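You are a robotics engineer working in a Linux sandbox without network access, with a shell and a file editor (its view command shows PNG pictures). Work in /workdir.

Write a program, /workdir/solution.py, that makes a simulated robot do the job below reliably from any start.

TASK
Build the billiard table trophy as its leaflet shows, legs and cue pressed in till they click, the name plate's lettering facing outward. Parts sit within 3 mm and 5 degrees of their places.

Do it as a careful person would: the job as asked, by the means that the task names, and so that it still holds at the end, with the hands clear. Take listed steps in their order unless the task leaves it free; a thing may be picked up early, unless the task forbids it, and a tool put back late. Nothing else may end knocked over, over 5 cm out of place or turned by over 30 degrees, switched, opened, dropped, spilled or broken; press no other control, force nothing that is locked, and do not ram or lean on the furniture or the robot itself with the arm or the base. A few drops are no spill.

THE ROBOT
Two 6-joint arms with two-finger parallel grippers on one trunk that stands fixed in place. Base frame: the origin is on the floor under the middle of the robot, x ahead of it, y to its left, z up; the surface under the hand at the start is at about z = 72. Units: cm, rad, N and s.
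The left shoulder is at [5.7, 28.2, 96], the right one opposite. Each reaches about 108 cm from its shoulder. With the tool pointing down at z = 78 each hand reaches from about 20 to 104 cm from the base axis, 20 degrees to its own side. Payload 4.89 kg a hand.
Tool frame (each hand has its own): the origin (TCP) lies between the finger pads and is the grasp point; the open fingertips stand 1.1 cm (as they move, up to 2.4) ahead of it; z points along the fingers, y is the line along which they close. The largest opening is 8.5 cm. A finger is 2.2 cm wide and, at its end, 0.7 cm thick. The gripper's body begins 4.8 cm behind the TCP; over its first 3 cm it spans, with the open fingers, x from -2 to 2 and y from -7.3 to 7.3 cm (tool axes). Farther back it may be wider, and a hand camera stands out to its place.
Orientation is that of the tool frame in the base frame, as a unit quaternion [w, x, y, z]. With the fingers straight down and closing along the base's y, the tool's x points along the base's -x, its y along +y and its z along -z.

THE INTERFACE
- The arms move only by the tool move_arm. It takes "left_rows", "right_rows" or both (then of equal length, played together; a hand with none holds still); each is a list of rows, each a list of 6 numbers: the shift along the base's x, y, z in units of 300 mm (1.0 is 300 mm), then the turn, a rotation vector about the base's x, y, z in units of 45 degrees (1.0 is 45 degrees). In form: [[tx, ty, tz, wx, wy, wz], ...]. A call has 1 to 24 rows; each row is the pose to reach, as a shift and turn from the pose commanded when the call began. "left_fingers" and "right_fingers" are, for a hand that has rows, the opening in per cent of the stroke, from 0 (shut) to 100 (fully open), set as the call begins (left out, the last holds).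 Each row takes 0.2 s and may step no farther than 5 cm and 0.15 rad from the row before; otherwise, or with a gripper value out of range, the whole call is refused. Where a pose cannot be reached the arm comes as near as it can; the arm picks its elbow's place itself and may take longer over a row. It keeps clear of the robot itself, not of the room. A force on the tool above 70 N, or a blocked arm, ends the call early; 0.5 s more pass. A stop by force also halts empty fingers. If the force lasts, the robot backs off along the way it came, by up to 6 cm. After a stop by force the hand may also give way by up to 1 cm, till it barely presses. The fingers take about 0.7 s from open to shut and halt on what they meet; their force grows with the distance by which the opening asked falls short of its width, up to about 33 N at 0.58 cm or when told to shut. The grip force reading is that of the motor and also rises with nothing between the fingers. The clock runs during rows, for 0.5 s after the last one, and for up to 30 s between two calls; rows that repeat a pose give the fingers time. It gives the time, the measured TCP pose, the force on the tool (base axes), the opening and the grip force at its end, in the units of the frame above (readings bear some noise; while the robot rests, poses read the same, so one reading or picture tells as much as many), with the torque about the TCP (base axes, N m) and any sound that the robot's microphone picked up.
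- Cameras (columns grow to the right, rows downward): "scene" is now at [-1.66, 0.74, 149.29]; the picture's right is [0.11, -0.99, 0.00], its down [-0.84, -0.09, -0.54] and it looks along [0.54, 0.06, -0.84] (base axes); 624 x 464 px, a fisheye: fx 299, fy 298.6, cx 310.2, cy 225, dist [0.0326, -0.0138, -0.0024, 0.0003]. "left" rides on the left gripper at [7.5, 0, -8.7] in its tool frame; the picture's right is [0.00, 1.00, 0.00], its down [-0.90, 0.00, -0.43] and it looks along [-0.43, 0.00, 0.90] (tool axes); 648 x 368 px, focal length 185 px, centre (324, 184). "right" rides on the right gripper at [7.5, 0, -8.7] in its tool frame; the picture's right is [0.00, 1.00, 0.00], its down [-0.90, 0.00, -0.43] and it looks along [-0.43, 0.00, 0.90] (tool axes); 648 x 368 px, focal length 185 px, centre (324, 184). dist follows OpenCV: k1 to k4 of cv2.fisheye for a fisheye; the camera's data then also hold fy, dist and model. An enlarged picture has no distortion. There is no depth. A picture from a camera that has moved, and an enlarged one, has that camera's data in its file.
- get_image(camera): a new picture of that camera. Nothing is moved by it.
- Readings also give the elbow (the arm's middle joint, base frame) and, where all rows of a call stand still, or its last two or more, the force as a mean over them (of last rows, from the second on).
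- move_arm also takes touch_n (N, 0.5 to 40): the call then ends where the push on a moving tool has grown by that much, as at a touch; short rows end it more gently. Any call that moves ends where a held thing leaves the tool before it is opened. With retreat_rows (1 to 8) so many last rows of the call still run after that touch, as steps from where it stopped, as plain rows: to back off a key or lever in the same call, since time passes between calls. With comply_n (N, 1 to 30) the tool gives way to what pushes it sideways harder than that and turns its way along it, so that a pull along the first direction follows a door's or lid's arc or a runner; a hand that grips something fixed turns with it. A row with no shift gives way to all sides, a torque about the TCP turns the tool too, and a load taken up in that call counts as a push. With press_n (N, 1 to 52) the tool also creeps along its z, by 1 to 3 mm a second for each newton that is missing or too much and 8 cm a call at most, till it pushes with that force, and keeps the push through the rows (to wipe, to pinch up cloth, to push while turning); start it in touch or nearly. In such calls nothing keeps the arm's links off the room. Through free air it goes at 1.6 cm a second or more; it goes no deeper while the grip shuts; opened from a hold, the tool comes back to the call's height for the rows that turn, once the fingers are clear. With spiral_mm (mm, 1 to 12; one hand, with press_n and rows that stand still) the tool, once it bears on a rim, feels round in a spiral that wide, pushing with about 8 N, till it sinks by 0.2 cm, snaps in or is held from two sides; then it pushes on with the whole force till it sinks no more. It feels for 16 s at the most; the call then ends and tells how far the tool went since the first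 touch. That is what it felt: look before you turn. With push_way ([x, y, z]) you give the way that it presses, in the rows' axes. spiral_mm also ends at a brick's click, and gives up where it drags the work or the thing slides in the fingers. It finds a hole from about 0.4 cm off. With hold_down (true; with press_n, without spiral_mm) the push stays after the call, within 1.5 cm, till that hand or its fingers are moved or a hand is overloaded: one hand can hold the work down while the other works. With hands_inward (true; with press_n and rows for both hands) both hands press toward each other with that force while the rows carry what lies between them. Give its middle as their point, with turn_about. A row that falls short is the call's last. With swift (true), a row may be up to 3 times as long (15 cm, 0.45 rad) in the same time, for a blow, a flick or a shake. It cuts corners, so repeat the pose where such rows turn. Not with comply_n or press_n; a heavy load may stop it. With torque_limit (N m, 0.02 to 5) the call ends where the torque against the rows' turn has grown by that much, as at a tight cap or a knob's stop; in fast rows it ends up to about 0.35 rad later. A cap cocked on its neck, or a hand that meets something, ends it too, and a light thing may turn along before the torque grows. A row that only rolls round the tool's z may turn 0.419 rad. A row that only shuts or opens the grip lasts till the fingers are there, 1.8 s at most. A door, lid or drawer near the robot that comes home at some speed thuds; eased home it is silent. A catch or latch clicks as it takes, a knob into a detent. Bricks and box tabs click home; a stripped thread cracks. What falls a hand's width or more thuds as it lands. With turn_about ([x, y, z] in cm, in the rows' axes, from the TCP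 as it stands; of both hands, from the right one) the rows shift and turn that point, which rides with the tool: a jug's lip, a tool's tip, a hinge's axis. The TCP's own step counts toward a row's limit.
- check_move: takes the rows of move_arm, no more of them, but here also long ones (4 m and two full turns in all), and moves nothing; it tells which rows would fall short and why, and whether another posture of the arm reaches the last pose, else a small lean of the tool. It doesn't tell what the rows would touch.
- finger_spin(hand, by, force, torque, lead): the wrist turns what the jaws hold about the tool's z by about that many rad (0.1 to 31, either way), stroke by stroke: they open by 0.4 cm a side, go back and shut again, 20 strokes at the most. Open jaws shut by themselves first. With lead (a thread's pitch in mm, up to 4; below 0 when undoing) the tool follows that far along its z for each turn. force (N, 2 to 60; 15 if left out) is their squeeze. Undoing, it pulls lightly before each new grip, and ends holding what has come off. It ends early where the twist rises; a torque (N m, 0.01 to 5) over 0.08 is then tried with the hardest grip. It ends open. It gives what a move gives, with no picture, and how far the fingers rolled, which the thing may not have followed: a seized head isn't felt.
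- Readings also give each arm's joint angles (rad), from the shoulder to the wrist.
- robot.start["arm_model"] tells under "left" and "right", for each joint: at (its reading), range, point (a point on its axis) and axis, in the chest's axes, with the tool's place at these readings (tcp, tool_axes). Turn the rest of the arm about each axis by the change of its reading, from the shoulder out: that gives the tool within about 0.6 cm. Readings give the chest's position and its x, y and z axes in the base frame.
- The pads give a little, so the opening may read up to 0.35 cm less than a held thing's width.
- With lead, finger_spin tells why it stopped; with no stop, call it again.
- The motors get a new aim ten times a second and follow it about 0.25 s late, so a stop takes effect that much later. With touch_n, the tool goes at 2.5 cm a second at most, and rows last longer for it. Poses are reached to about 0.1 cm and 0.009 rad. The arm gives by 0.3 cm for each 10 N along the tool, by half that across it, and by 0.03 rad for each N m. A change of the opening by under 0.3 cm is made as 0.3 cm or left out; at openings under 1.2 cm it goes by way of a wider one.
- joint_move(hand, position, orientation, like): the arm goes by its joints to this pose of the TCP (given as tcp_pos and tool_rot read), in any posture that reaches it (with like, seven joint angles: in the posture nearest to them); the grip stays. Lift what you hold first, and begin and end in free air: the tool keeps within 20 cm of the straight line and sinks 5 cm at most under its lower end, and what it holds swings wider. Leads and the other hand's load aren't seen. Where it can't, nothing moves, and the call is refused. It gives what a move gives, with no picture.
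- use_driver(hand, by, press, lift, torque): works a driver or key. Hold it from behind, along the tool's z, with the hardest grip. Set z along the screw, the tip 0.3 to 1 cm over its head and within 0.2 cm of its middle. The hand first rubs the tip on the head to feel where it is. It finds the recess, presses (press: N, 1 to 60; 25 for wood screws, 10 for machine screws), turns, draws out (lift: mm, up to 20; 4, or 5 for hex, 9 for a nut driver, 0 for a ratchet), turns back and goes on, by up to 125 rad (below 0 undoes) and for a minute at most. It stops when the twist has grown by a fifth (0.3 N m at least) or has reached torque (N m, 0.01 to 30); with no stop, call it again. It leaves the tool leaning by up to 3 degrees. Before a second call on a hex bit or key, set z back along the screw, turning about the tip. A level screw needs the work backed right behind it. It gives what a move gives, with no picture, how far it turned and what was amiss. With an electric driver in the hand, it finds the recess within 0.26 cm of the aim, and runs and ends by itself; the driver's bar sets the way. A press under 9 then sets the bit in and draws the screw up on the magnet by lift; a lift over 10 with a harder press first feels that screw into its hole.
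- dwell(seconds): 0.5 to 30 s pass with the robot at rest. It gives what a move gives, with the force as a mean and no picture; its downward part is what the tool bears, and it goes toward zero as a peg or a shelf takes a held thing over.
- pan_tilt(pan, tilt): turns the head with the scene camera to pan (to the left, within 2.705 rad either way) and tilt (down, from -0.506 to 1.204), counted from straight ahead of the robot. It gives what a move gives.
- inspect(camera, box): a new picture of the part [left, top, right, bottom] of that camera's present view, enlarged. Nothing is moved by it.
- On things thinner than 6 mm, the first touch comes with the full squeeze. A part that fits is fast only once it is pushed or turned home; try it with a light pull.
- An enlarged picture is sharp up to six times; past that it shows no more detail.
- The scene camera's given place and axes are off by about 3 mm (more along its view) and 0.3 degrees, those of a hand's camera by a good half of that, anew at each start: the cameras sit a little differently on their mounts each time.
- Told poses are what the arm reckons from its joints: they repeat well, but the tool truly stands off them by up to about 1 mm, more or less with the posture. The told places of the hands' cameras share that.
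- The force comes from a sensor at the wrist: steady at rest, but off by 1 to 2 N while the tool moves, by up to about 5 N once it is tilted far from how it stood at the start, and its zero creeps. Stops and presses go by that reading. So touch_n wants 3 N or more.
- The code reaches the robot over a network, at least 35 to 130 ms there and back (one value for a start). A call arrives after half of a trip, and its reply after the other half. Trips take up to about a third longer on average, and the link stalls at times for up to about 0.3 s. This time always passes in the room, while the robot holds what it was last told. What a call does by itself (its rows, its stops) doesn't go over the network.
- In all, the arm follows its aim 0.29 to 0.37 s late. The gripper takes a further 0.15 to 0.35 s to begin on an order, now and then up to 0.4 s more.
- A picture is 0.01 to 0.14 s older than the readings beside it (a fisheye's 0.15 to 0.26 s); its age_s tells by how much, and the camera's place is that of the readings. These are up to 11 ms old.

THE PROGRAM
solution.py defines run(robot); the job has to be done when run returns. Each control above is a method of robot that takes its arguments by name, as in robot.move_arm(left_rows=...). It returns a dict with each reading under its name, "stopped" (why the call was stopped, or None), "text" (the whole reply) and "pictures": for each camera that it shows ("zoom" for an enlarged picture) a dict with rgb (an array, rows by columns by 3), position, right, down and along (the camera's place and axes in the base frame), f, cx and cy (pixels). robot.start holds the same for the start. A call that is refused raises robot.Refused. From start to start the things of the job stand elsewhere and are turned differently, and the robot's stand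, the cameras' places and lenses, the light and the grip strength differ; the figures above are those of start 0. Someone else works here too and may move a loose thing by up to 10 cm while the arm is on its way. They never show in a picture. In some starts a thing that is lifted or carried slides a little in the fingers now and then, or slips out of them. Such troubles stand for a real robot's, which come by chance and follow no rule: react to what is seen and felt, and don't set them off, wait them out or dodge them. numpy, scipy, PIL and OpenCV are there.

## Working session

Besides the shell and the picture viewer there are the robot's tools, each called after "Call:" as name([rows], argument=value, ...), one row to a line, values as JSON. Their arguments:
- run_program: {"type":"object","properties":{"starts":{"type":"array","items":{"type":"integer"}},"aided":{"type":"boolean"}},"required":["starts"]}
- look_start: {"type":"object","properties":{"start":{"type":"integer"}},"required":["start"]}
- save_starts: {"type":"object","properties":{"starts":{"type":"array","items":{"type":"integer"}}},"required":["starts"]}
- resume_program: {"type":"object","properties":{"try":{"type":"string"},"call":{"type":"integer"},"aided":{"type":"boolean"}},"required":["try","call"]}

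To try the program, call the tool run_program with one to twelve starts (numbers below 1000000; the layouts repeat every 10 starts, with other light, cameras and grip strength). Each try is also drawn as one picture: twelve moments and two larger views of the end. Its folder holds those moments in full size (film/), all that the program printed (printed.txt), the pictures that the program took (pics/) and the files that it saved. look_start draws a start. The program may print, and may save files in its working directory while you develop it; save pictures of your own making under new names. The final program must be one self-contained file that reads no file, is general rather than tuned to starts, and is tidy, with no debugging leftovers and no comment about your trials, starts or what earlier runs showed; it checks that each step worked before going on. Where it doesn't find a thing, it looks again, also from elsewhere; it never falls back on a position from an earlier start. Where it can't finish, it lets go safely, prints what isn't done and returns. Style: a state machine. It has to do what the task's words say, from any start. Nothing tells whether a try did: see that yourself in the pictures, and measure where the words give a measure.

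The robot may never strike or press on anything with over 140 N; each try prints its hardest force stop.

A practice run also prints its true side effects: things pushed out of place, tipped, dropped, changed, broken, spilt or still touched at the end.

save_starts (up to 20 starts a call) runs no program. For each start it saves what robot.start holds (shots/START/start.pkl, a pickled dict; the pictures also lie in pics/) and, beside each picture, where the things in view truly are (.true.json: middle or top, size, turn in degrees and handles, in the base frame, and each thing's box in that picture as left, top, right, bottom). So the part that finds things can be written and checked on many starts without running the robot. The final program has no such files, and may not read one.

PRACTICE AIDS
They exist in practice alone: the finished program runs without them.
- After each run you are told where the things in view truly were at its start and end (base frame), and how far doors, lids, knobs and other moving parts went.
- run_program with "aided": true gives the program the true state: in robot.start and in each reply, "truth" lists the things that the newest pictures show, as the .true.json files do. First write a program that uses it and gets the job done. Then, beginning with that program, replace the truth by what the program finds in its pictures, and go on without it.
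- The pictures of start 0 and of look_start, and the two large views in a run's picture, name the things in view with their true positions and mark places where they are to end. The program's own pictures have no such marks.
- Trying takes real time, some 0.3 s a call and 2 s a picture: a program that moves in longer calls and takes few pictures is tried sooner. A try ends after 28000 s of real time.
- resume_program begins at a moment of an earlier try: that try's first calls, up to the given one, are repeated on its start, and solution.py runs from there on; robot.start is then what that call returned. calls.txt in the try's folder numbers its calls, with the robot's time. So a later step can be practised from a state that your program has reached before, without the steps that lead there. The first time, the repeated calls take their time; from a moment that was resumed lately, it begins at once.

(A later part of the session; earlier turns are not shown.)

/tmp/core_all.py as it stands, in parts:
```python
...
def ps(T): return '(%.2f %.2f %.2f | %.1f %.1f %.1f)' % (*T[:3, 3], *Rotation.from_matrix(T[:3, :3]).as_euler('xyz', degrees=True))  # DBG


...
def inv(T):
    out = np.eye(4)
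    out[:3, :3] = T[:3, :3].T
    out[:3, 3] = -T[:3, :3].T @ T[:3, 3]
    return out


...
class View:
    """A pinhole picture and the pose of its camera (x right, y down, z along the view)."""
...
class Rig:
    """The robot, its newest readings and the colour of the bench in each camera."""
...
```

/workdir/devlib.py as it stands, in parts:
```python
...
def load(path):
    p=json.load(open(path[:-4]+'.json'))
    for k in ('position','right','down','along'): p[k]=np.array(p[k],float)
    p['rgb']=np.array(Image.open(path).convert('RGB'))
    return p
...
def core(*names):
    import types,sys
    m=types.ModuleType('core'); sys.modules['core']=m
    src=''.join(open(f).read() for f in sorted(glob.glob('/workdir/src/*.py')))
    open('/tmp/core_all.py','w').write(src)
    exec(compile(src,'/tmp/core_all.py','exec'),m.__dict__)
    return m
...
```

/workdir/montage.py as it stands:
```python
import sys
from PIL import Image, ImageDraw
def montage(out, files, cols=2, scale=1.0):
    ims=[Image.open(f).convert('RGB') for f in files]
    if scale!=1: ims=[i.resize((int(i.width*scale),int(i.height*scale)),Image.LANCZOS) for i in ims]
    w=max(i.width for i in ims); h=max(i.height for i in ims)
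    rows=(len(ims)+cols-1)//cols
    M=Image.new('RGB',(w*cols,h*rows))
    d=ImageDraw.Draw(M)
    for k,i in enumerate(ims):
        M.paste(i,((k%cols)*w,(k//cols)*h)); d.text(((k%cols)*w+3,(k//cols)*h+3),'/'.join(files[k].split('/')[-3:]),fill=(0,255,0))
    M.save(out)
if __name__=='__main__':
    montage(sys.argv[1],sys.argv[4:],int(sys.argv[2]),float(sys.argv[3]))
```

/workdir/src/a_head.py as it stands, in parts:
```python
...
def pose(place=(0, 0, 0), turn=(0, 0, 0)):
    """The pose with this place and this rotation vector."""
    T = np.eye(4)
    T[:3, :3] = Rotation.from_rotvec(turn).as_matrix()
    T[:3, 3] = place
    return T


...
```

```bash
cd /workdir; cat src/g_plan.py src/h_steps.py; cat devlib.py t9.py t13.py t9.sh
```

```text
# ---------------------------------------------------------------------------- grips and paths

BALLS = ('white ball', 'red ball', 'yellow ball')
TURNED = ('leg', 'cue')
TWO_WAYS = ('beam', 'middle slate')


@dataclass
class Hold:
    """Where the pads meet a part, in the part's frame."""
    point: tuple
    axis: np.ndarray
    width: float
    depth: float = 1.2          # how far at most the fingertips go past the point
    cost: float = 0.0


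@dataclass
class Pick:
    """A pose in which the hand can close on a part, and the part's pose in the hand then."""
    arm: Arm
    thing: Thing
    tool: np.ndarray
    opening: float
    width: float
    held: np.ndarray
    cost: float

    def backed(self, distance):
        """The tool's pose so far back on the way in: upward, but keeping the part between the fingers."""
        closing = self.tool[:3, 1]
        return shifted(self.tool, distance * unit(Z - closing * closing[2]))


@dataclass
class Place:
    """The pose at which the hand lets go of a part: drop above the part's goal."""
    goal: np.ndarray
    drop: float
    cost: float

    def tool(self, held, height=0.0):
        return raised(self.goal, height) @ inv(held)


def holds(thing):
    kind, shape = thing.kind, thing.shape
    up = thing.pose[2, :3]
    round_about = [flat(0, 0, 0, yaw)[:3, 0] @ thing.pose[:3, :3] for yaw in np.arange(12) * deg(15)]
    if kind in BALLS:
        return [Hold((0, 0, 0), axis, 2.2, 0.6) for axis in round_about]
    if kind in TURNED:
        stands = up[2] > 0.7
        axes = [unit(axis * [1, 1, 0]) for axis in round_about] if stands else [unit(np.cross(Z, up))]
        if kind == 'cue':
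            return [Hold((0, 0, 11.5), axis, 0.72, 1.3) if stands else Hold((0, 0, 5.3), axis, 1.05) for axis in axes]
        return [Hold((0, 0, 4.35), axis, 2.27, 1.0) for axis in axes] + [Hold((0, 0, 3.1), Z, 6.2, 0.8, 1.0)]
    if kind == 'plate':
        return [Hold((0, 0, 2.9), X, 8.0, 1.0)]
    width, centre = shape.high - shape.low, shape.middle
    if 'slate' in kind:
        return [Hold((0, y, 0.6), X, width[0], cost=0.3 * abs(y)) for y in (0, -1.5, 1.5)]
    return [Hold((x, centre[1], 0.9), Y, width[1], cost=0.3 * abs(x)) for x in np.arange(-2, 3) * width[0] / 9]


def hand_balls(arm, tool, width, posture=None):
    points = hand_points(round(width, 1))
    return np.vstack([np.column_stack([carry(tool, points[:, :3]), points[:, 3]]), (posture or arm.posture(tool)).links])


def strain(posture):
    return 0.5 * max(0, posture.stretch - 76) + 3 * max(0, abs(posture.spin) - 2.6)


def tightness(room):
    return 5 * max(0.0, 0.6 - room)


def grips(thing):
    """Ways to close on the part: cost, pose of the tool, opening, width and the part's pose in the hand."""
    floor, found = thing.points[:, 2].min(), []
    lies = thing.kind in TURNED + ('plate',) and thing.pose[2, 2] < 0.7
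    tilts = (0, 30, 38, 45, 52, 60) if lies else (0, 12, 24, 36, 48)
    levels = {'middle slate': [(0.42, 0)], 'end slate': [(0.22, 0)], 'plate': [(0.05, 0)], 'cue': [(0.12, 0)]}.get(
        thing.kind, [(0.22, 0)] if thing.kind in BALLS + TURNED else [(0.25, 0), (0.75, 1.5)])
    leans = [(0, 0)] if thing.kind in BALLS or (thing.kind in TURNED and not lies) else [(0, 0), (9, 2.5), (-9, 2.5)]
    for hold in holds(thing):
        point, axis = carry(thing.pose, hold.point), thing.pose[:3, :3] @ hold.axis
        if abs(axis[2]) > 0.5:
            continue
        tip = tip_ahead(hold.width)
        for closing in (axis, -axis):
            straight = np.eye(4)
            straight[:3, 2] = unit(closing * closing[2] - Z)
            straight[:3, 0], straight[:3, 1], straight[:3, 3] = np.cross(closing, straight[:3, 2]), closing, point
            for tilt in sorted({sign * tilt for tilt in tilts for sign in (-1, 1)}):
                pad = pose((0.7 * np.sin(deg(tilt)), 0, hold.depth - tip))
                for (lean, lean_cost), (level, level_cost) in product(leans, levels):
                    tool = straight @ pose(turn=(0, deg(tilt), 0)) @ pose(turn=(deg(lean), 0, 0)) @ pad
                    corners = [(x, y, tip) for x in both(1.1) for y in both(hold.width / 2 + 1.0)]
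                    back = pose((0, 0, min(0, (floor + level - carry(tool, corners)[:, 2].min()) / tool[2, 2])))
                    held = inv(straight @ pose(turn=(0, deg(tilt), 0)) @ pad @ back) @ thing.pose
                    cost = hold.cost + lean_cost + level_cost + 0.04 * abs(abs(tilt) - 45 * lies)
                    for play, play_cost in ((0.9, 0), (0.45, 0.8)):
                        found.append((cost + play_cost, tool @ back, min(hold.width + play, STROKE), hold.width, held))
    return sorted(found, key=lambda grip: grip[0])


def variants(kind, goal, held):
    """The poses of the part that all count as the goal."""
    if kind in BALLS:
        tools = [oriented(goal[:3, 3], yaw) @ pose(turn=(0, tilt, 0)) for tilt in deg([0, -20, 20]) for yaw in np.arange(24) * deg(15)]
        return [tool @ pose(turn=turn_of(held)) for tool in tools]
    turns = np.arange(24) * deg(15) if kind in TURNED else (0, np.pi) if kind in TWO_WAYS else (0,)
    return [goal @ flat(0, 0, 0, turn) for turn in turns]


def best_place(arm, kind, held, width, goals, obstacles):
    """The best way to set the held part down at one of the goals, or None."""
    options = []
    for goal in goals:
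        for variant in variants(kind, goal, held):
            tool = variant @ inv(held)
            if -tool[2, 2] > np.cos(deg(62)) and abs(tool[2, 1]) < 0.2:
                postures = [arm.posture(raised(tool, height)) for height in (0, 5)]
                if all(posture.reached for posture in postures):
                    cost = max(map(strain, postures)) + 0.15 * abs(postures[0].spin) + 1.5 * (1 + tool[2, 2])
                    options.append((cost, variant, tool))
    best, opening = None, min(width + 0.6, STROKE)
    for cost, variant, tool in sorted(options, key=lambda option: option[0]):
        if best and best.cost <= cost:
            break
        for drop in (0, 0.2, 0.4, 0.6) if kind in BALLS + ('middle slate', 'end slate') else (0,):
            room = obstacles.clearance(hand_balls(arm, raised(tool, drop), opening))
            if room > 0.1:
                beside = obstacles.only(obstacles.bounds[1][:, 2] > hand_balls(arm, raised(tool, drop), width)[:, 2].min())
                room = min(beside.clearance(hand_balls(arm, raised(tool, drop + rise), opening)) for rise in (0, 2, 4))
                total = cost + 2 * drop + tightness(room)
                if room > 0.1 and (best is None or total < best.cost):
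                    best = Place(variant, drop, total)
                break
    return best


def best_pick(arms, thing, goals, obstacles, limit=np.inf):
    """The best way to take the part so that it can be set down at one of the goals, or None."""
    least = 0.03 if thing.exact else -0.2
    beside = obstacles.only(obstacles.bounds[1][:, 2] > thing.points[:, 2].min() + 0.35)
    if thing.kind not in IN_HOLDER and beside.clearance(Shape.rows(thing.points + 0.9 * Z, [0])) < -0.25:
        return None
    best, places = None, {}
    for cost, tool, opening, width, held in grips(thing):
        for arm in arms:
            pick = Pick(arm, thing, tool, opening, width, held, cost + 0.02 * abs(tool[1, 3] - 25 * arm.side))
            if pick.cost >= limit:
                continue
            way = [pick.backed(distance) for distance in (0, 2, 4.5)]
            postures = [arm.posture(T) for T in way]
            pick.cost += max(map(strain, postures))
            if pick.cost >= limit or not all(posture.reached for posture in postures):
                continue
            hand = hand_balls(arm, tool, opening, postures[0])
            if obstacles.clearance(hand, 0.5) < least:
                continue
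            blocking = beside.only(beside.bounds[1][:, 2] > hand[:, 2].min())
            room = min(blocking.clearance(hand_balls(arm, T, opening, posture), 0.6) for T, posture in zip(way, postures))
            pick.cost += tightness(room)
            if room < least or pick.cost >= limit:
                continue
            key = (arm, width, *held_key(thing.kind, held))
            if key not in places:
                places[key] = best_place(arm, thing.kind, held, width, goals, obstacles)
            if places[key] and pick.cost + places[key].cost < limit:
                pick.cost += places[key].cost
                best, limit = pick, pick.cost
    return best


def held_key(kind, held):
    """What tells one way of holding from another, leaving out turns that the part does not show."""
    return np.round(held[:3, 3:] if kind in BALLS else held[:3, 2:] if kind in TURNED else held[:3], 1).ravel()


def within_reach(arm, T):
    """The pose, drawn toward the shoulder as far as is needed."""
    for _ in range(40):
        if arm.posture(T).stretch < UPPER_ARM + FOREARM - 1.5:
            break
        T = shifted(T, unit((arm.shoulder - T[:3, 3]) * [1, 1, 0]))
    return T


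def route(arm, start, goal, width, load, obstacles):
    """Corners of a low, free path for the hand and its load (balls in the tool's frame), and what room it lacks."""
    def room(T):
        posture = arm.posture(T)
        balls = np.vstack([hand_balls(arm, T, width, posture), np.column_stack([carry(T, load[:, :3]), load[:, 3]])])
        return obstacles.clearance(balls) if posture.stretch < UPPER_ARM + FOREARM - 0.4 else -9

    def lack(corners, worst):
        most = 0.0
        for A, B in zip([start] + corners, corners):
            for T in arm.between(A, B, 2.0, 0.2):
                wanted = min([1.8] + [free - 0.15 + 0.25 * np.dot(gap_between(T, end), [1, 8]) for end, free in ends])
                most = max(most, wanted - room(T))
                if most >= worst:
                    return most
        return most

    ends = [(start, room(start)), (goal, room(goal))]
    low, best = min(start[2, 3], goal[2, 3]), ([goal], np.inf)
    for rise, pull in sorted(product(range(0, 33, 3), (0, 10, 22)), key=lambda way: way[0] + 0.8 * way[1]):
        up, over = (within_reach(arm, raised(T, low + rise - T[2, 3])) if T[2, 3] < low + rise - 0.5 else None for T in (start, goal))
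        corners = [up, over, goal]
        if pull:
            way = arm.between(start if up is None else up, goal if over is None else over, 2.0)
            corners.insert(1, shifted(way[len(way) // 2], -pull * X))
        corners = [corner for corner in corners if corner is not None]
        lacking = lack(corners, best[1])
        if lacking < best[1]:
            best = corners, lacking
        if lacking <= 0:
            break
    return best


# ---------------------------------------------------------------------------- the leaflet

@dataclass(eq=False)
class Step:
    """One part of the trophy: its place on the plinth, and how far above that it starts to engage."""
    name: str
    kind: str
    seat: np.ndarray
    entry: float
    marks: tuple = ((0, 0, 0),)     # points of the part that must meet the work
    clicks: bool = False
    part: Thing = None
    failures: int = 0


def leaflet_steps():
    middle, beam_level, slate_level, rail_level = 1.4, 6.6, 8.2, 9.1
    steps = [Step(f'{depth} {side} leg', 'leg', flat(x, y, 1.4), 1.2, clicks=True)
             for (x, y), (depth, side) in zip(LEG_HOLES, product(('rear', 'front'), ('left', 'right')))]
    steps += [Step(f'{name} beam', 'beam', flat(0, y, beam_level), 1.0, ((-6.6, 0, 0), (6.6, 0, 0)))
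              for name, y in (('rear', 5.8), ('front', -3.0))]
    steps += [Step(f'{name} slate', 'end slate', flat(x, middle, slate_level, yaw), 2.2, ((2.2, -4.4, 0), (2.2, 4.4, 0)))
              for name, x, yaw in (('left', -6, np.pi), ('right', 6, 0))]
    steps += [Step('middle slate', 'middle slate', flat(0, middle, slate_level), 0.9, ((0, -4.4, 0), (0, 4.4, 0)))]
    steps += [Step(f'{name} rail', 'short rail', flat(x, middle, rail_level, yaw), 1.3, ((-4.4, 0, 0), (4.4, 0, 0)))
              for name, x, yaw in (('left', -8.2, -np.pi / 2), ('right', 8.2, np.pi / 2))]
    steps += [Step(f'{name} rail', 'long rail', flat(0, y, rail_level, yaw), 0.7, ((-8.2, 0, 0.7), (8.2, 0, 0.7)))
              for name, y, yaw in (('rear', 5.8, np.pi), ('front', -3.0, 0))]
    steps += [Step(kind, kind, flat(x, y, rail_level + 0.85), 0.9) for kind, x, y in zip(BALLS, (-5, 0, 5), (2.8, middle, 0))]
    steps += [Step('cue', 'cue', flat(*CUE_HOLE, 1.4), 1.2, clicks=True)]
    return steps + [Step('name plate', 'plate', flat(0, SLOT_Y, 1.2), 1.4, ((-3, 0, 0), (3, 0, 0)))]


import json, glob, numpy as np, cv2
from PIL import Image
def load(path):
    p=json.load(open(path[:-4]+'.json'))
    for k in ('position','right','down','along'): p[k]=np.array(p[k],float)
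    p['rgb']=np.array(Image.open(path).convert('RGB'))
    return p
def proj(p,X):
    d=np.asarray(X,float)-p['position']
    z=d@p['along']
    return np.stack([p['cx']+p['f']*(d@p['right'])/z, p['cy']+p['f']*(d@p['down'])/z],-1)
def back(p,uv,z):
    uv=np.asarray(uv,float)
    r=p['along']+((uv[...,0:1]-p['cx'])/p['f'])*p['right']+((uv[...,1:2]-p['cy'])/p['f'])*p['down']
    t=(z-p['position'][2])/r[...,2:3]
    return p['position']+t*r
def ortho(pics,x0,x1,y0,y1,z,s):
    xs=np.arange(x1,x0,-1/s); ys=np.arange(y1,y0,-1/s)
    X=np.stack(list(np.meshgrid(xs,ys,indexing='ij'))+[np.full((len(xs),len(ys)),z)],-1)
    out=np.zeros(X.shape,np.uint8)
    for p in pics:
        uv=proj(p,X).astype(np.float32); h,w=p['rgb'].shape[:2]
        m=(uv[...,0]>0)&(uv[...,0]<w-1)&(uv[...,1]>0)&(uv[...,1]<h-1)
        im=cv2.remap(p['rgb'],uv[...,0],uv[...,1],cv2.INTER_LINEAR)
        out[m]=im[m]
    return out
def plane(p,o,u,v,ur,vr,s,grid=1):
    """picture of the plane o+a*u+b*v, a in ur (to the right), b in vr (up), with tick marks"""
    a=np.arange(ur[0],ur[1],1/s); b=np.arange(vr[1],vr[0],-1/s)
    X=np.array(o,float)+a[None,:,None]*np.array(u,float)+b[:,None,None]*np.array(v,float)
    uv=proj(p,X).astype(np.float32)
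    im=cv2.remap(p['rgb'],uv[...,0],uv[...,1],cv2.INTER_CUBIC)
    im=(255*(im/255.)**0.7).astype(np.uint8)
    ov=im.copy()
    for k in np.arange(np.ceil(ur[0]),ur[1],grid):
        c=int(round((k-ur[0])*s)); ov[:,min(c,ov.shape[1]-1)]=(0,255,0); cv2.putText(im,'%g'%k,(c+2,10),0,0.35,(0,0,255),1)
    for k in np.arange(np.ceil(vr[0]),vr[1],grid):
        r=int(round((vr[1]-k)*s)); ov[min(r,ov.shape[0]-1),:]=(0,255,0); cv2.putText(im,'%g'%k,(0,r-2),0,0.35,(0,0,255),1)
    return cv2.addWeighted(im,0.7,ov,0.3,0)
def uvec(a): return np.array([np.cos(np.radians(a)),np.sin(np.radians(a)),0])
def stack(rows,path):
    rows=[np.hstack([np.pad(i,((0,max(j.shape[0] for j in r)-i.shape[0]),(0,4),(0,0))) for i in r]) for r in rows]
    w=max(r.shape[1] for r in rows)
    Image.fromarray(np.vstack([np.pad(r,((0,4),(0,w-r.shape[1]),(0,0))) for r in rows])).save(path)
def core(*names):
    import types,sys
    m=types.ModuleType('core'); sys.modules['core']=m
    src=''.join(open(f).read() for f in sorted(glob.glob('/workdir/src/*.py')))
    open('/tmp/core_all.py','w').write(src)
    exec(compile(src,'/tmp/core_all.py','exec'),m.__dict__)
    return m
def overlay(C,view,items,scale=2,crop=None,gamma=0.7):
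    """items: list of (shape, pose[, blockers])"""
    im=(255*(np.clip(view.image,0,255)/255.)**gamma).astype(np.uint8)
    im=cv2.resize(im,None,fx=scale,fy=scale,interpolation=cv2.INTER_CUBIC); allp=[]
    for it in items:
        p=C.EdgeSearch.gather(it[0],it[1],view,it[2] if len(it)>2 else C.Solids(),np.eye(4))
        for (u,v),w in zip(p['pixels'],p['weight']):
            cv2.circle(im,(int(round(((u+.5)*scale-.5)*8)),int(round(((v+.5)*scale-.5)*8))),8,(0,255,0) if w>.5 else (255,0,255),-1,cv2.LINE_AA,3)
        allp.append(p['pixels'])
    if crop is not None and len(np.vstack(allp)):
        P=np.vstack(allp)*scale; l,t=np.maximum(P.min(0)-crop,0).astype(int); r,b=(P.max(0)+crop).astype(int); im=im[t:b,l:r]
    return im
def pstr(C,T): return '(%.2f %.2f %.2f | %s)'%(*T[:3,3],' '.join('%.2f'%a for a in C.Rotation.from_matrix(T[:3,:3]).as_euler('xyz',degrees=True)))
def truth(s):
    T={}
    for c in ['scene','left','right']:
        for t in json.load(open(f'/workdir/shots/{s}/pics/000_{c}.true.json'))['things']: T[(t['name'],tuple(t['centre']))]=t
    return list(T.values())
def true_pose(C,t):
    n=t['name']; x,y,z=t['centre']; a=np.radians(t['yaw'])
    if 'plinth' in n: return 'plinth',C.flat(x,y,z-1.3,a)
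    if 'beam' in n: return 'beam',C.flat(x,y,z-1.9,a)
    if 'slate' in n: return n,C.flat(x,y,z-.42,a)
    if 'long' in n: return 'long rail',C.flat(x,y,z-.7,a+np.pi)@C.pose((0,-.2,0))
    if 'short' in n: return 'short rail',C.flat(x,y,z-.7,a+np.pi/2)@C.pose((0,-.2,0))
    if 'ball' in n: return n.split()[0]+' ball',C.flat(x,y,z)
    if 'plate' in n: return 'plate',C.flat(x,y,z-1.9,a)
    if 'leg' in n: return 'leg',C.flat(x,y,z,a)@C.pose(turn=(np.radians(t['tilt']),0,0))@C.pose((0,0,-3.1))
import sys,time,pickle
from devlib import *
C=core()
def scene(s):
    fs=sorted(glob.glob(f'runs/005_start{s}/pics/*zoom.png')) if s<10 else sorted(glob.glob('runs/008_start2/pics/*zoom.png'))[6::-1]
    b=C.bench_colour(load(f'runs/005_start{s%10 if s<10 else 2}/pics/000_scene.png')['rgb'])
    return C.View(C.merged([load(f) for f in fs]),b)
def world(s):
    w=C.World(); w.area,th=pickle.load(open(f'/tmp/w{s}.pkl','rb')); w.things=[C.Thing(*t) for t in th]; return w
if __name__=='__main__':
  for s in map(int,sys.argv[1:]):
    t0=time.time(); v=scene(s); w=C.World(); w.area=C.bench_area(v); w.discover(v,w.area); line='%.0fs'%(time.time()-t0)
    for kinds,n,_,_ in C.STOCK:
        line+=' %s:'%(kinds[0][:2]+kinds[0][-1:])+','.join(['%.0f'%(100*g.merit) for g in w.named(*kinds)]+['X']*(n-len(w.named(*kinds))))
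    for t in truth(s%10):
        k,T=true_pose(C,t); m=np.array(t['centre'])
        if min([np.linalg.norm(g.middle-m) for g in w.named(k)]+[99])>1.3: line+=' MISS %s %s'%(k,m)
    print(s,line[:420]); pickle.dump((w.area,[(t.kind,t.pose,t.merit) for t in w.things]),open(f'/tmp/w{s}.pkl','wb'))
    stack([[overlay(C,v,[(t.shape,t.pose) for t in w.things],1,20)]],f'/tmp/d{s}.png')
from t9 import *
import pickle
st=pickle.load(open('shots/0/start.pkl','rb'))
class R: start=st
rig=C.Rig(R)
for s in map(int,sys.argv[1:]):
    w=world(s); pl=w.named('plinth')[0]; placed=[]; line=''
    for t in w.things: t.exact=True
    for step in C.leaflet_steps():
        t0=time.time(); goal=pl.pose@step.seat; best=None
        c=[t for t in w.named(step.kind) if t not in placed]
        if not c: line+=' | %s ABSENT'%step.kind; c=[C.Thing(step.kind,goal)]; w.things+=c
        else:
          for t in c:
            p=C.best_pick(rig.arms,t,[goal],w.obstacles(t),best.cost if best else np.inf); best=p or best
          if best:
            pc=C.best_place(best.arm,step.kind,best.held,best.width,[goal],w.obstacles(best.thing))
            line+=' | %s %s%.1f t%.0f'%(step.kind[:2],best.arm.name[0],best.cost,np.degrees(np.arccos(-best.tool[2,2])))+(' d%.1f'%pc.drop if pc.drop else '')
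          else: line+=' | %s NONE %s'%(step.kind,c[0].middle.round())
        if time.time()-t0>3: line+=' (%.0fs)'%(time.time()-t0)
        t=best.thing if best else c[0]; t.pose=goal; placed.append(t)
    print(s,line)
export OMP_NUM_THREADS=1 OPENBLAS_NUM_THREADS=1
python3 t9.py 0 1 2 3 4 12 > /tmp/o1 2>&1 & python3 t9.py 5 6 7 8 9 > /tmp/o2 2>&1; wait; cat /tmp/o1 /tmp/o2
```

```bash
cd /workdir; ls v runs runs/008_start2 runs/008_start2/pics | head -150; cat xlib.py | head -80
```

```text
runs:
002_start1
003_start0
004_start1
005_start0
005_start1
005_start2
005_start3
005_start4
005_start5
005_start6
005_start7
005_start8
005_start9
006_start9
007_start9
008_start2

runs/008_start2:
calls.txt
film
film.png
pics
printed.txt
solution.py

runs/008_start2/pics:
000_left.json
000_left.png
000_right.json
000_right.png
000_scene.json
000_scene.png
005_zoom.json
005_zoom.png
006_zoom.json
006_zoom.png
007_zoom.json
007_zoom.png
008_zoom.json
008_zoom.png
009_zoom.json
009_zoom.png
010_zoom.json
010_zoom.png
011_zoom.json
011_zoom.png
015_right.json
015_right.png
022_left.json
022_left.png
023_zoom.json
023_zoom.png
024_zoom.json
024_zoom.png
029_left.json
029_left.png
030_zoom.json
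030_zoom.png
031_zoom.json
031_zoom.png
036_left.json
036_left.png
037_zoom.json
037_zoom.png
038_zoom.json
038_zoom.png
043_left.json
043_left.png
044_zoom.json
044_zoom.png
045_zoom.json
045_zoom.png

v:
a.png
b.png
c.png
o0.png
o1.png
o2.png
o3.png
o4.png
o5.png
o6.png
o7.png
o8.png
o9.png
import numpy as np
from scipy.spatial.transform import Rotation as Rot
DOWN = np.array([[-1.,0,0],[0,1,0],[0,0,-1]])
def rz(a): return Rot.from_rotvec([0,0,np.radians(a)]).as_matrix()
def ry(a): return Rot.from_rotvec([0,np.radians(a),0]).as_matrix()
def rx(a): return Rot.from_rotvec([np.radians(a),0,0]).as_matrix()
class X:
    def __init__(s, robot):
        s.robot=robot; s.r=robot.start
    def pose(s,h):
        q=s.r[h+'_tool_rot']; return np.array(s.r[h+'_tcp_pos']), Rot.from_quat([q[1],q[2],q[3],q[0]]).as_matrix()
    def go(s,h,p,R=None,step=3.5,hold=1,**kw):
        while True:
            p0,R0=s.pose(h)
            if R is None: R=R0
            d=np.array(p,float)-p0; w=Rot.from_matrix(R@R0.T).as_rotvec()
            n=max(1,int(np.ceil(max(np.linalg.norm(d)/step,np.linalg.norm(w)/0.12))))
            m=min(n,24-hold)
            rows=[list(d*(i+1)/n/30)+list(w*(i+1)/n/(np.pi/4)) for i in range(m)]
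            rows+= [rows[-1]]*hold
            s.r=s.robot.move_arm(**{h+'_rows':rows},**kw)
            if m==n or s.r['stopped']: break
        return s.r
    def grip(s,h,pc):
        s.r=s.robot.move_arm(**{h+'_rows':[[0]*6],h+'_fingers':pc}); return s.r
    def zoom(s,h,P,size):
        p,R=s.pose(h)
        q=R.T@(np.array(P,float)-p)-np.array([7.5,0,-8.7])
        z=q@[-.43,0,.903]; u=324+185*q[1]/z; v=184+185*(q@[-.903,0,-.43])/z
        l=int(np.clip(u-size/2,0,648-size)); t=int(np.clip(v-size/2,0,368-size))
        return s.robot.inspect(camera=h,box=[l,t,l+size,t+size])
    def show(s,h,tag=''):
        r=s.r; print(tag,r['time_s'],r[h+'_tcp_pos'],r[h+'_tool_rot'],'F',r[h+'_ft_force'],'T',r[h+'_torque'],'w',r[h+'_gripper_width'],r[h+'_grasp_force'],r['stopped'],{k:v for k,v in r.items() if k not in('text','pictures','truth','stopped','time_s') and not k.startswith(('left','right','chest','head'))})
```

View /workdir/start0/pics/000_scene.png

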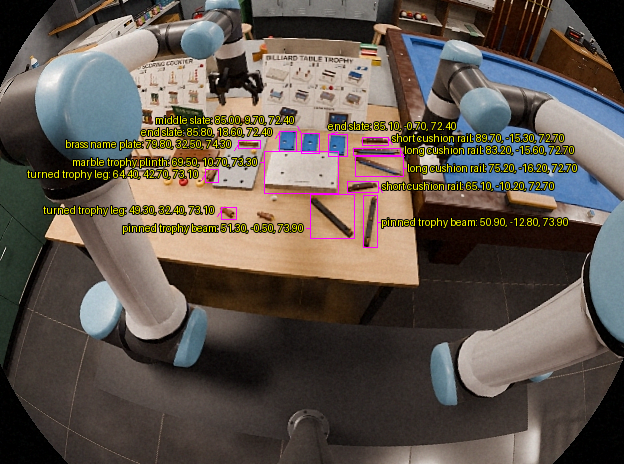

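```bash
cd /workdir; ls runs/004_start1/pics runs/003_start0/pics runs/006_start9/pics | tr '\n' ' '; cat runs/008_start2/calls.txt | head -20; cat runs/008_start2/printed.txt | cut -c1-300 | head
```

```text
runs/003_start0/pics: 000_left.json 000_left.png 000_right.json 000_right.png 000_scene.json 000_scene.png 001_zoom.json 001_zoom.png 002_zoom.json 002_zoom.png 003_zoom.json 003_zoom.png 004_zoom.json 004_zoom.png 005_zoom.json 005_zoom.png 006_zoom.json 006_zoom.png 007_zoom.json 007_zoom.png 008_zoom.json 008_zoom.png 009_zoom.json 009_zoom.png 010_zoom.json 010_zoom.png 011_zoom.json 011_zoom.png 012_zoom.json 012_zoom.png 013_zoom.json 013_zoom.png  runs/004_start1/pics: 000_left.json 000_left.png 000_right.json 000_right.png 000_scene.json 000_scene.png 004_zoom.json 004_zoom.png 005_zoom.json 005_zoom.png 006_zoom.json 006_zoom.png  runs/006_start9/pics: 000_left.json 000_left.png 000_right.json 000_right.png 000_scene.json 000_scene.png 005_zoom.json 005_zoom.png 007_zoom.json 007_zoom.png 010_zoom.json 010_zoom.png 011_left.json 011_left.png 014_zoom.json 014_zoom.png 017_zoom.json 017_zoom.png 020_zoom.json 020_zoom.png 023_zoom.json 023_zoom.png 025_zoom.json 025_zoom.png 030_zoom.json 030_zoom.png 033_zoom.json 033_zoom.png 037_zoom.json 037_zoom.png 039_zoom.json 039_zoom.png 046_zoom.json 046_zoom.png 048_zoom.json 048_zoom.png 052_zoom.json 052_zoom.png 054_zoom.json 054_zoom.png 058_zoom.json 058_zoom.png 061_zoom.json 061_zoom.png 063_zoom.json 063_zoom.png 066_zoom.json 066_zoom.png 068_zoom.json 068_zoom.png 072_zoom.json 072_zoom.png 1 3.5 s move_arm
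2 7.0 s move_arm
3 8.1 s pan_tilt
4 8.2 s inspect
5 8.3 s inspect
6 8.4 s inspect
7 8.5 s inspect
8 8.6 s inspect
9 8.7 s inspect
10 8.8 s inspect
11 12.3 s move_arm
12 16.0 s move_arm
13 16.1 s get_image
14 20.4 s move_arm
15 23.9 s move_arm
16 26.0 s move_arm
17 27.7 s move_arm
18 27.8 s get_image
19 27.9 s inspect
20 28.0 s inspect
 27.7 [74.04, 26.96, 83.97] [0.301, 0.001, 0.953, -0.002] F [0.0, 0.0, -1.2] T [0.02, -0.14, 0.05] w 8.52 0.0 None {}
 34.7 [80.03, 18.0, 87.99] [-0.181, 0.684, -0.683, -0.182] F [-0.8, -0.9, -0.4] T [0.14, -0.06, 0.02] w 8.52 0.0 None {}
 41.5 [83.04, 27.48, 91.05] [-0.001, 0.002, 1.0, -0.002] F [-0.4, -0.2, -0.1] T [0.05, -0.06, 0.01] w 8.52 0.0 None {}
 46.7 [70.01, 41.95, 85.99] [0.173, 0.0, 0.985, 0.002] F [-0.3, 0.3, -0.9] T [-0.03, -0.11, -0.01] w 8.52 0.1 None {}
```

View /workdir/v/o1.png

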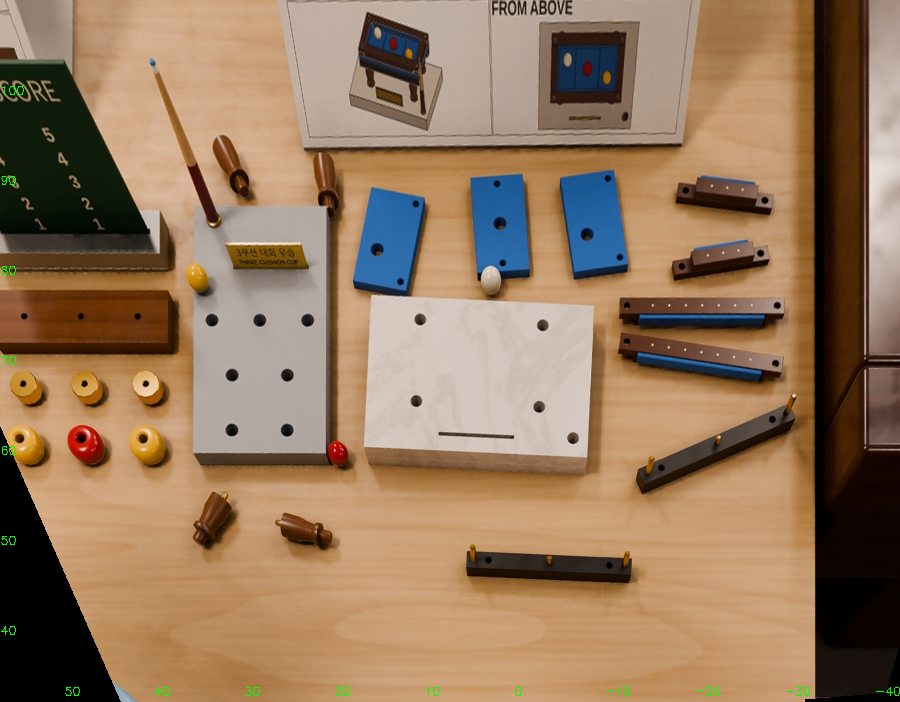

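```bash
cd /workdir; python3 montage.py /tmp/m.png 4 0.35 runs/003_start0/pics/0{01,02,03,04,05,06,07,08,09,10,11,12}_zoom.png
```

```text
(no output)
```

View /tmp/m.png

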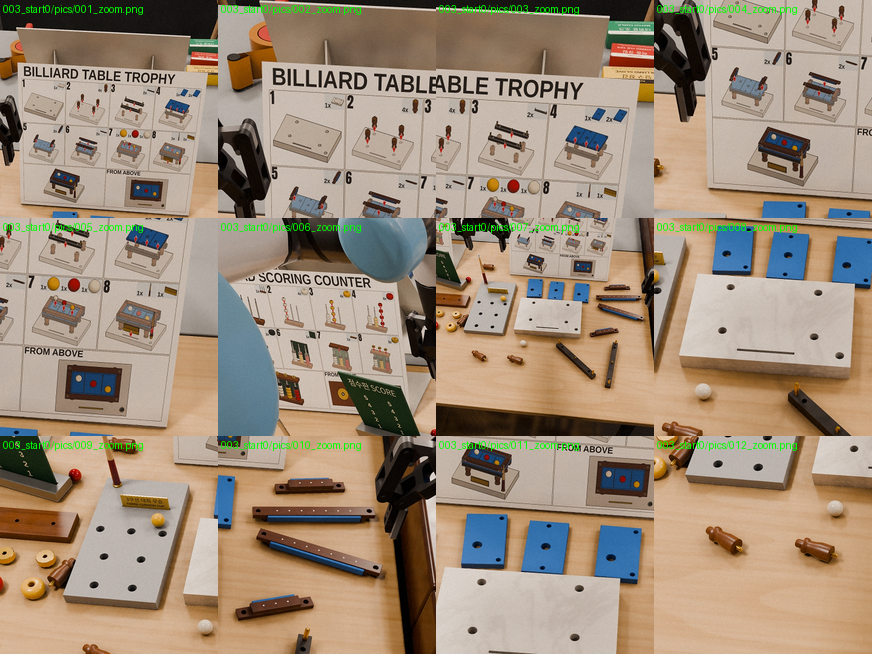

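```bash
cd /workdir; python3 - <<'EOF'
import pickle,numpy as np
from devlib import *
C=core()
for s in range(0,10,3):
    st=pickle.load(open(f'shots/{s}/start.pkl','rb'))
    class R: start=st
    rig=C.Rig(R)
    for a in rig.arms:
        p=st['pictures'][a.name]; v=C.View(p,np.ones(3))
        print(s,a.name,C.ps(C.inv(a.pose)@v.told),p['f'],p['cx'],p['cy'],p['rgb'].shape,a.pose[:3,3])
    p=st['pictures']['scene']; print({k:v for k,v in p.items() if k!='rgb'})
print([k for k in st])
EOF
```

```text
0 left (7.60 0.03 -8.72 | -25.5 0.1 90.1) 185.2 324.0 184.0 (368, 648, 3) [ 66.12  27.48 103.64]
0 right (7.47 -0.07 -8.73 | -25.4 0.1 90.1) 185.2 324.0 184.0 (368, 648, 3) [ 51.65 -21.88 101.03]
{'position': array([ -1.66,   0.74, 149.29]), 'right': array([ 0.11, -0.99,  0.  ]), 'down': array([-0.84, -0.09, -0.54]), 'along': array([ 0.54,  0.06, -0.84]), 'f': 299.0, 'cx': 310.2, 'cy': 225.0, 'fy': 298.6, 'dist': array([ 0.03, -0.01, -0.  ,  0.  ]), 'model': 'fisheye', 'age_s': 0.175}
3 left (7.40 0.03 -8.68 | -25.4 -0.0 90.0) 185.2 324.0 184.0 (368, 648, 3) [ 70.34  35.59 104.35]
3 right (7.53 0.05 -8.73 | -25.4 0.0 90.1) 185.2 324.0 184.0 (368, 648, 3) [ 56.7  -22.38 104.13]
{'position': array([ -1.82,  -1.23, 149.2 ]), 'right': array([-0.18, -0.98,  0.  ]), 'down': array([-0.83,  0.15, -0.53]), 'along': array([ 0.52, -0.09, -0.85]), 'f': 299.0, 'cx': 310.2, 'cy': 225.0, 'fy': 298.6, 'dist': array([ 0.03, -0.01, -0.  ,  0.  ]), 'model': 'fisheye', 'age_s': 0.214}
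6 left (7.52 -0.06 -8.71 | -25.5 -0.0 90.0) 185.2 324.0 184.0 (368, 648, 3) [58.18 17.76 98.07]
6 right (7.44 0.03 -8.75 | -25.5 -0.1 90.0) 185.2 324.0 184.0 (368, 648, 3) [ 68.7  -27.77 102.27]
{'position': array([ -2.83,  -2.37, 148.54]), 'right': array([-0.38, -0.93,  0.  ]), 'down': array([-0.83,  0.34, -0.44]), 'along': array([ 0.41, -0.17, -0.9 ]), 'f': 299.0, 'cx': 310.2, 'cy': 225.0, 'fy': 298.6, 'dist': array([ 0.03, -0.01, -0.  ,  0.  ]), 'model': 'fisheye', 'age_s': 0.21}
9 left (7.61 -0.02 -8.68 | -25.5 0.0 90.0) 185.2 324.0 184.0 (368, 648, 3) [55.92 25.62 99.08]
9 right (7.43 -0.01 -8.77 | -25.4 0.0 90.0) 185.2 324.0 184.0 (368, 648, 3) [ 52.29 -20.08 105.09]
{'position': array([ -1.32,   3.66, 150.93]), 'right': array([ 0.45, -0.89,  0.  ]), 'down': array([-0.63, -0.32, -0.71]), 'along': array([ 0.63,  0.32, -0.7 ]), 'f': 299.0, 'cx': 310.2, 'cy': 225.0, 'fy': 298.6, 'dist': array([ 0.03, -0.01, -0.  ,  0.  ]), 'model': 'fisheye', 'age_s': 0.179}
['stopped', 'text', 'time_s', 'left_tcp_pos', 'left_tool_rot', 'left_ft_force', 'left_torque', 'left_gripper_width', 'left_grasp_force', 'left_joint angles', 'left_elbow', 'right_tcp_pos', 'right_tool_rot', 'right_ft_force', 'right_torque', 'right_gripper_width', 'right_grasp_force', 'right_joint angles', 'right_elbow', 'chest position', 'chest axes', 'head pan, tilt', 'pictures', 'arm_model']
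```

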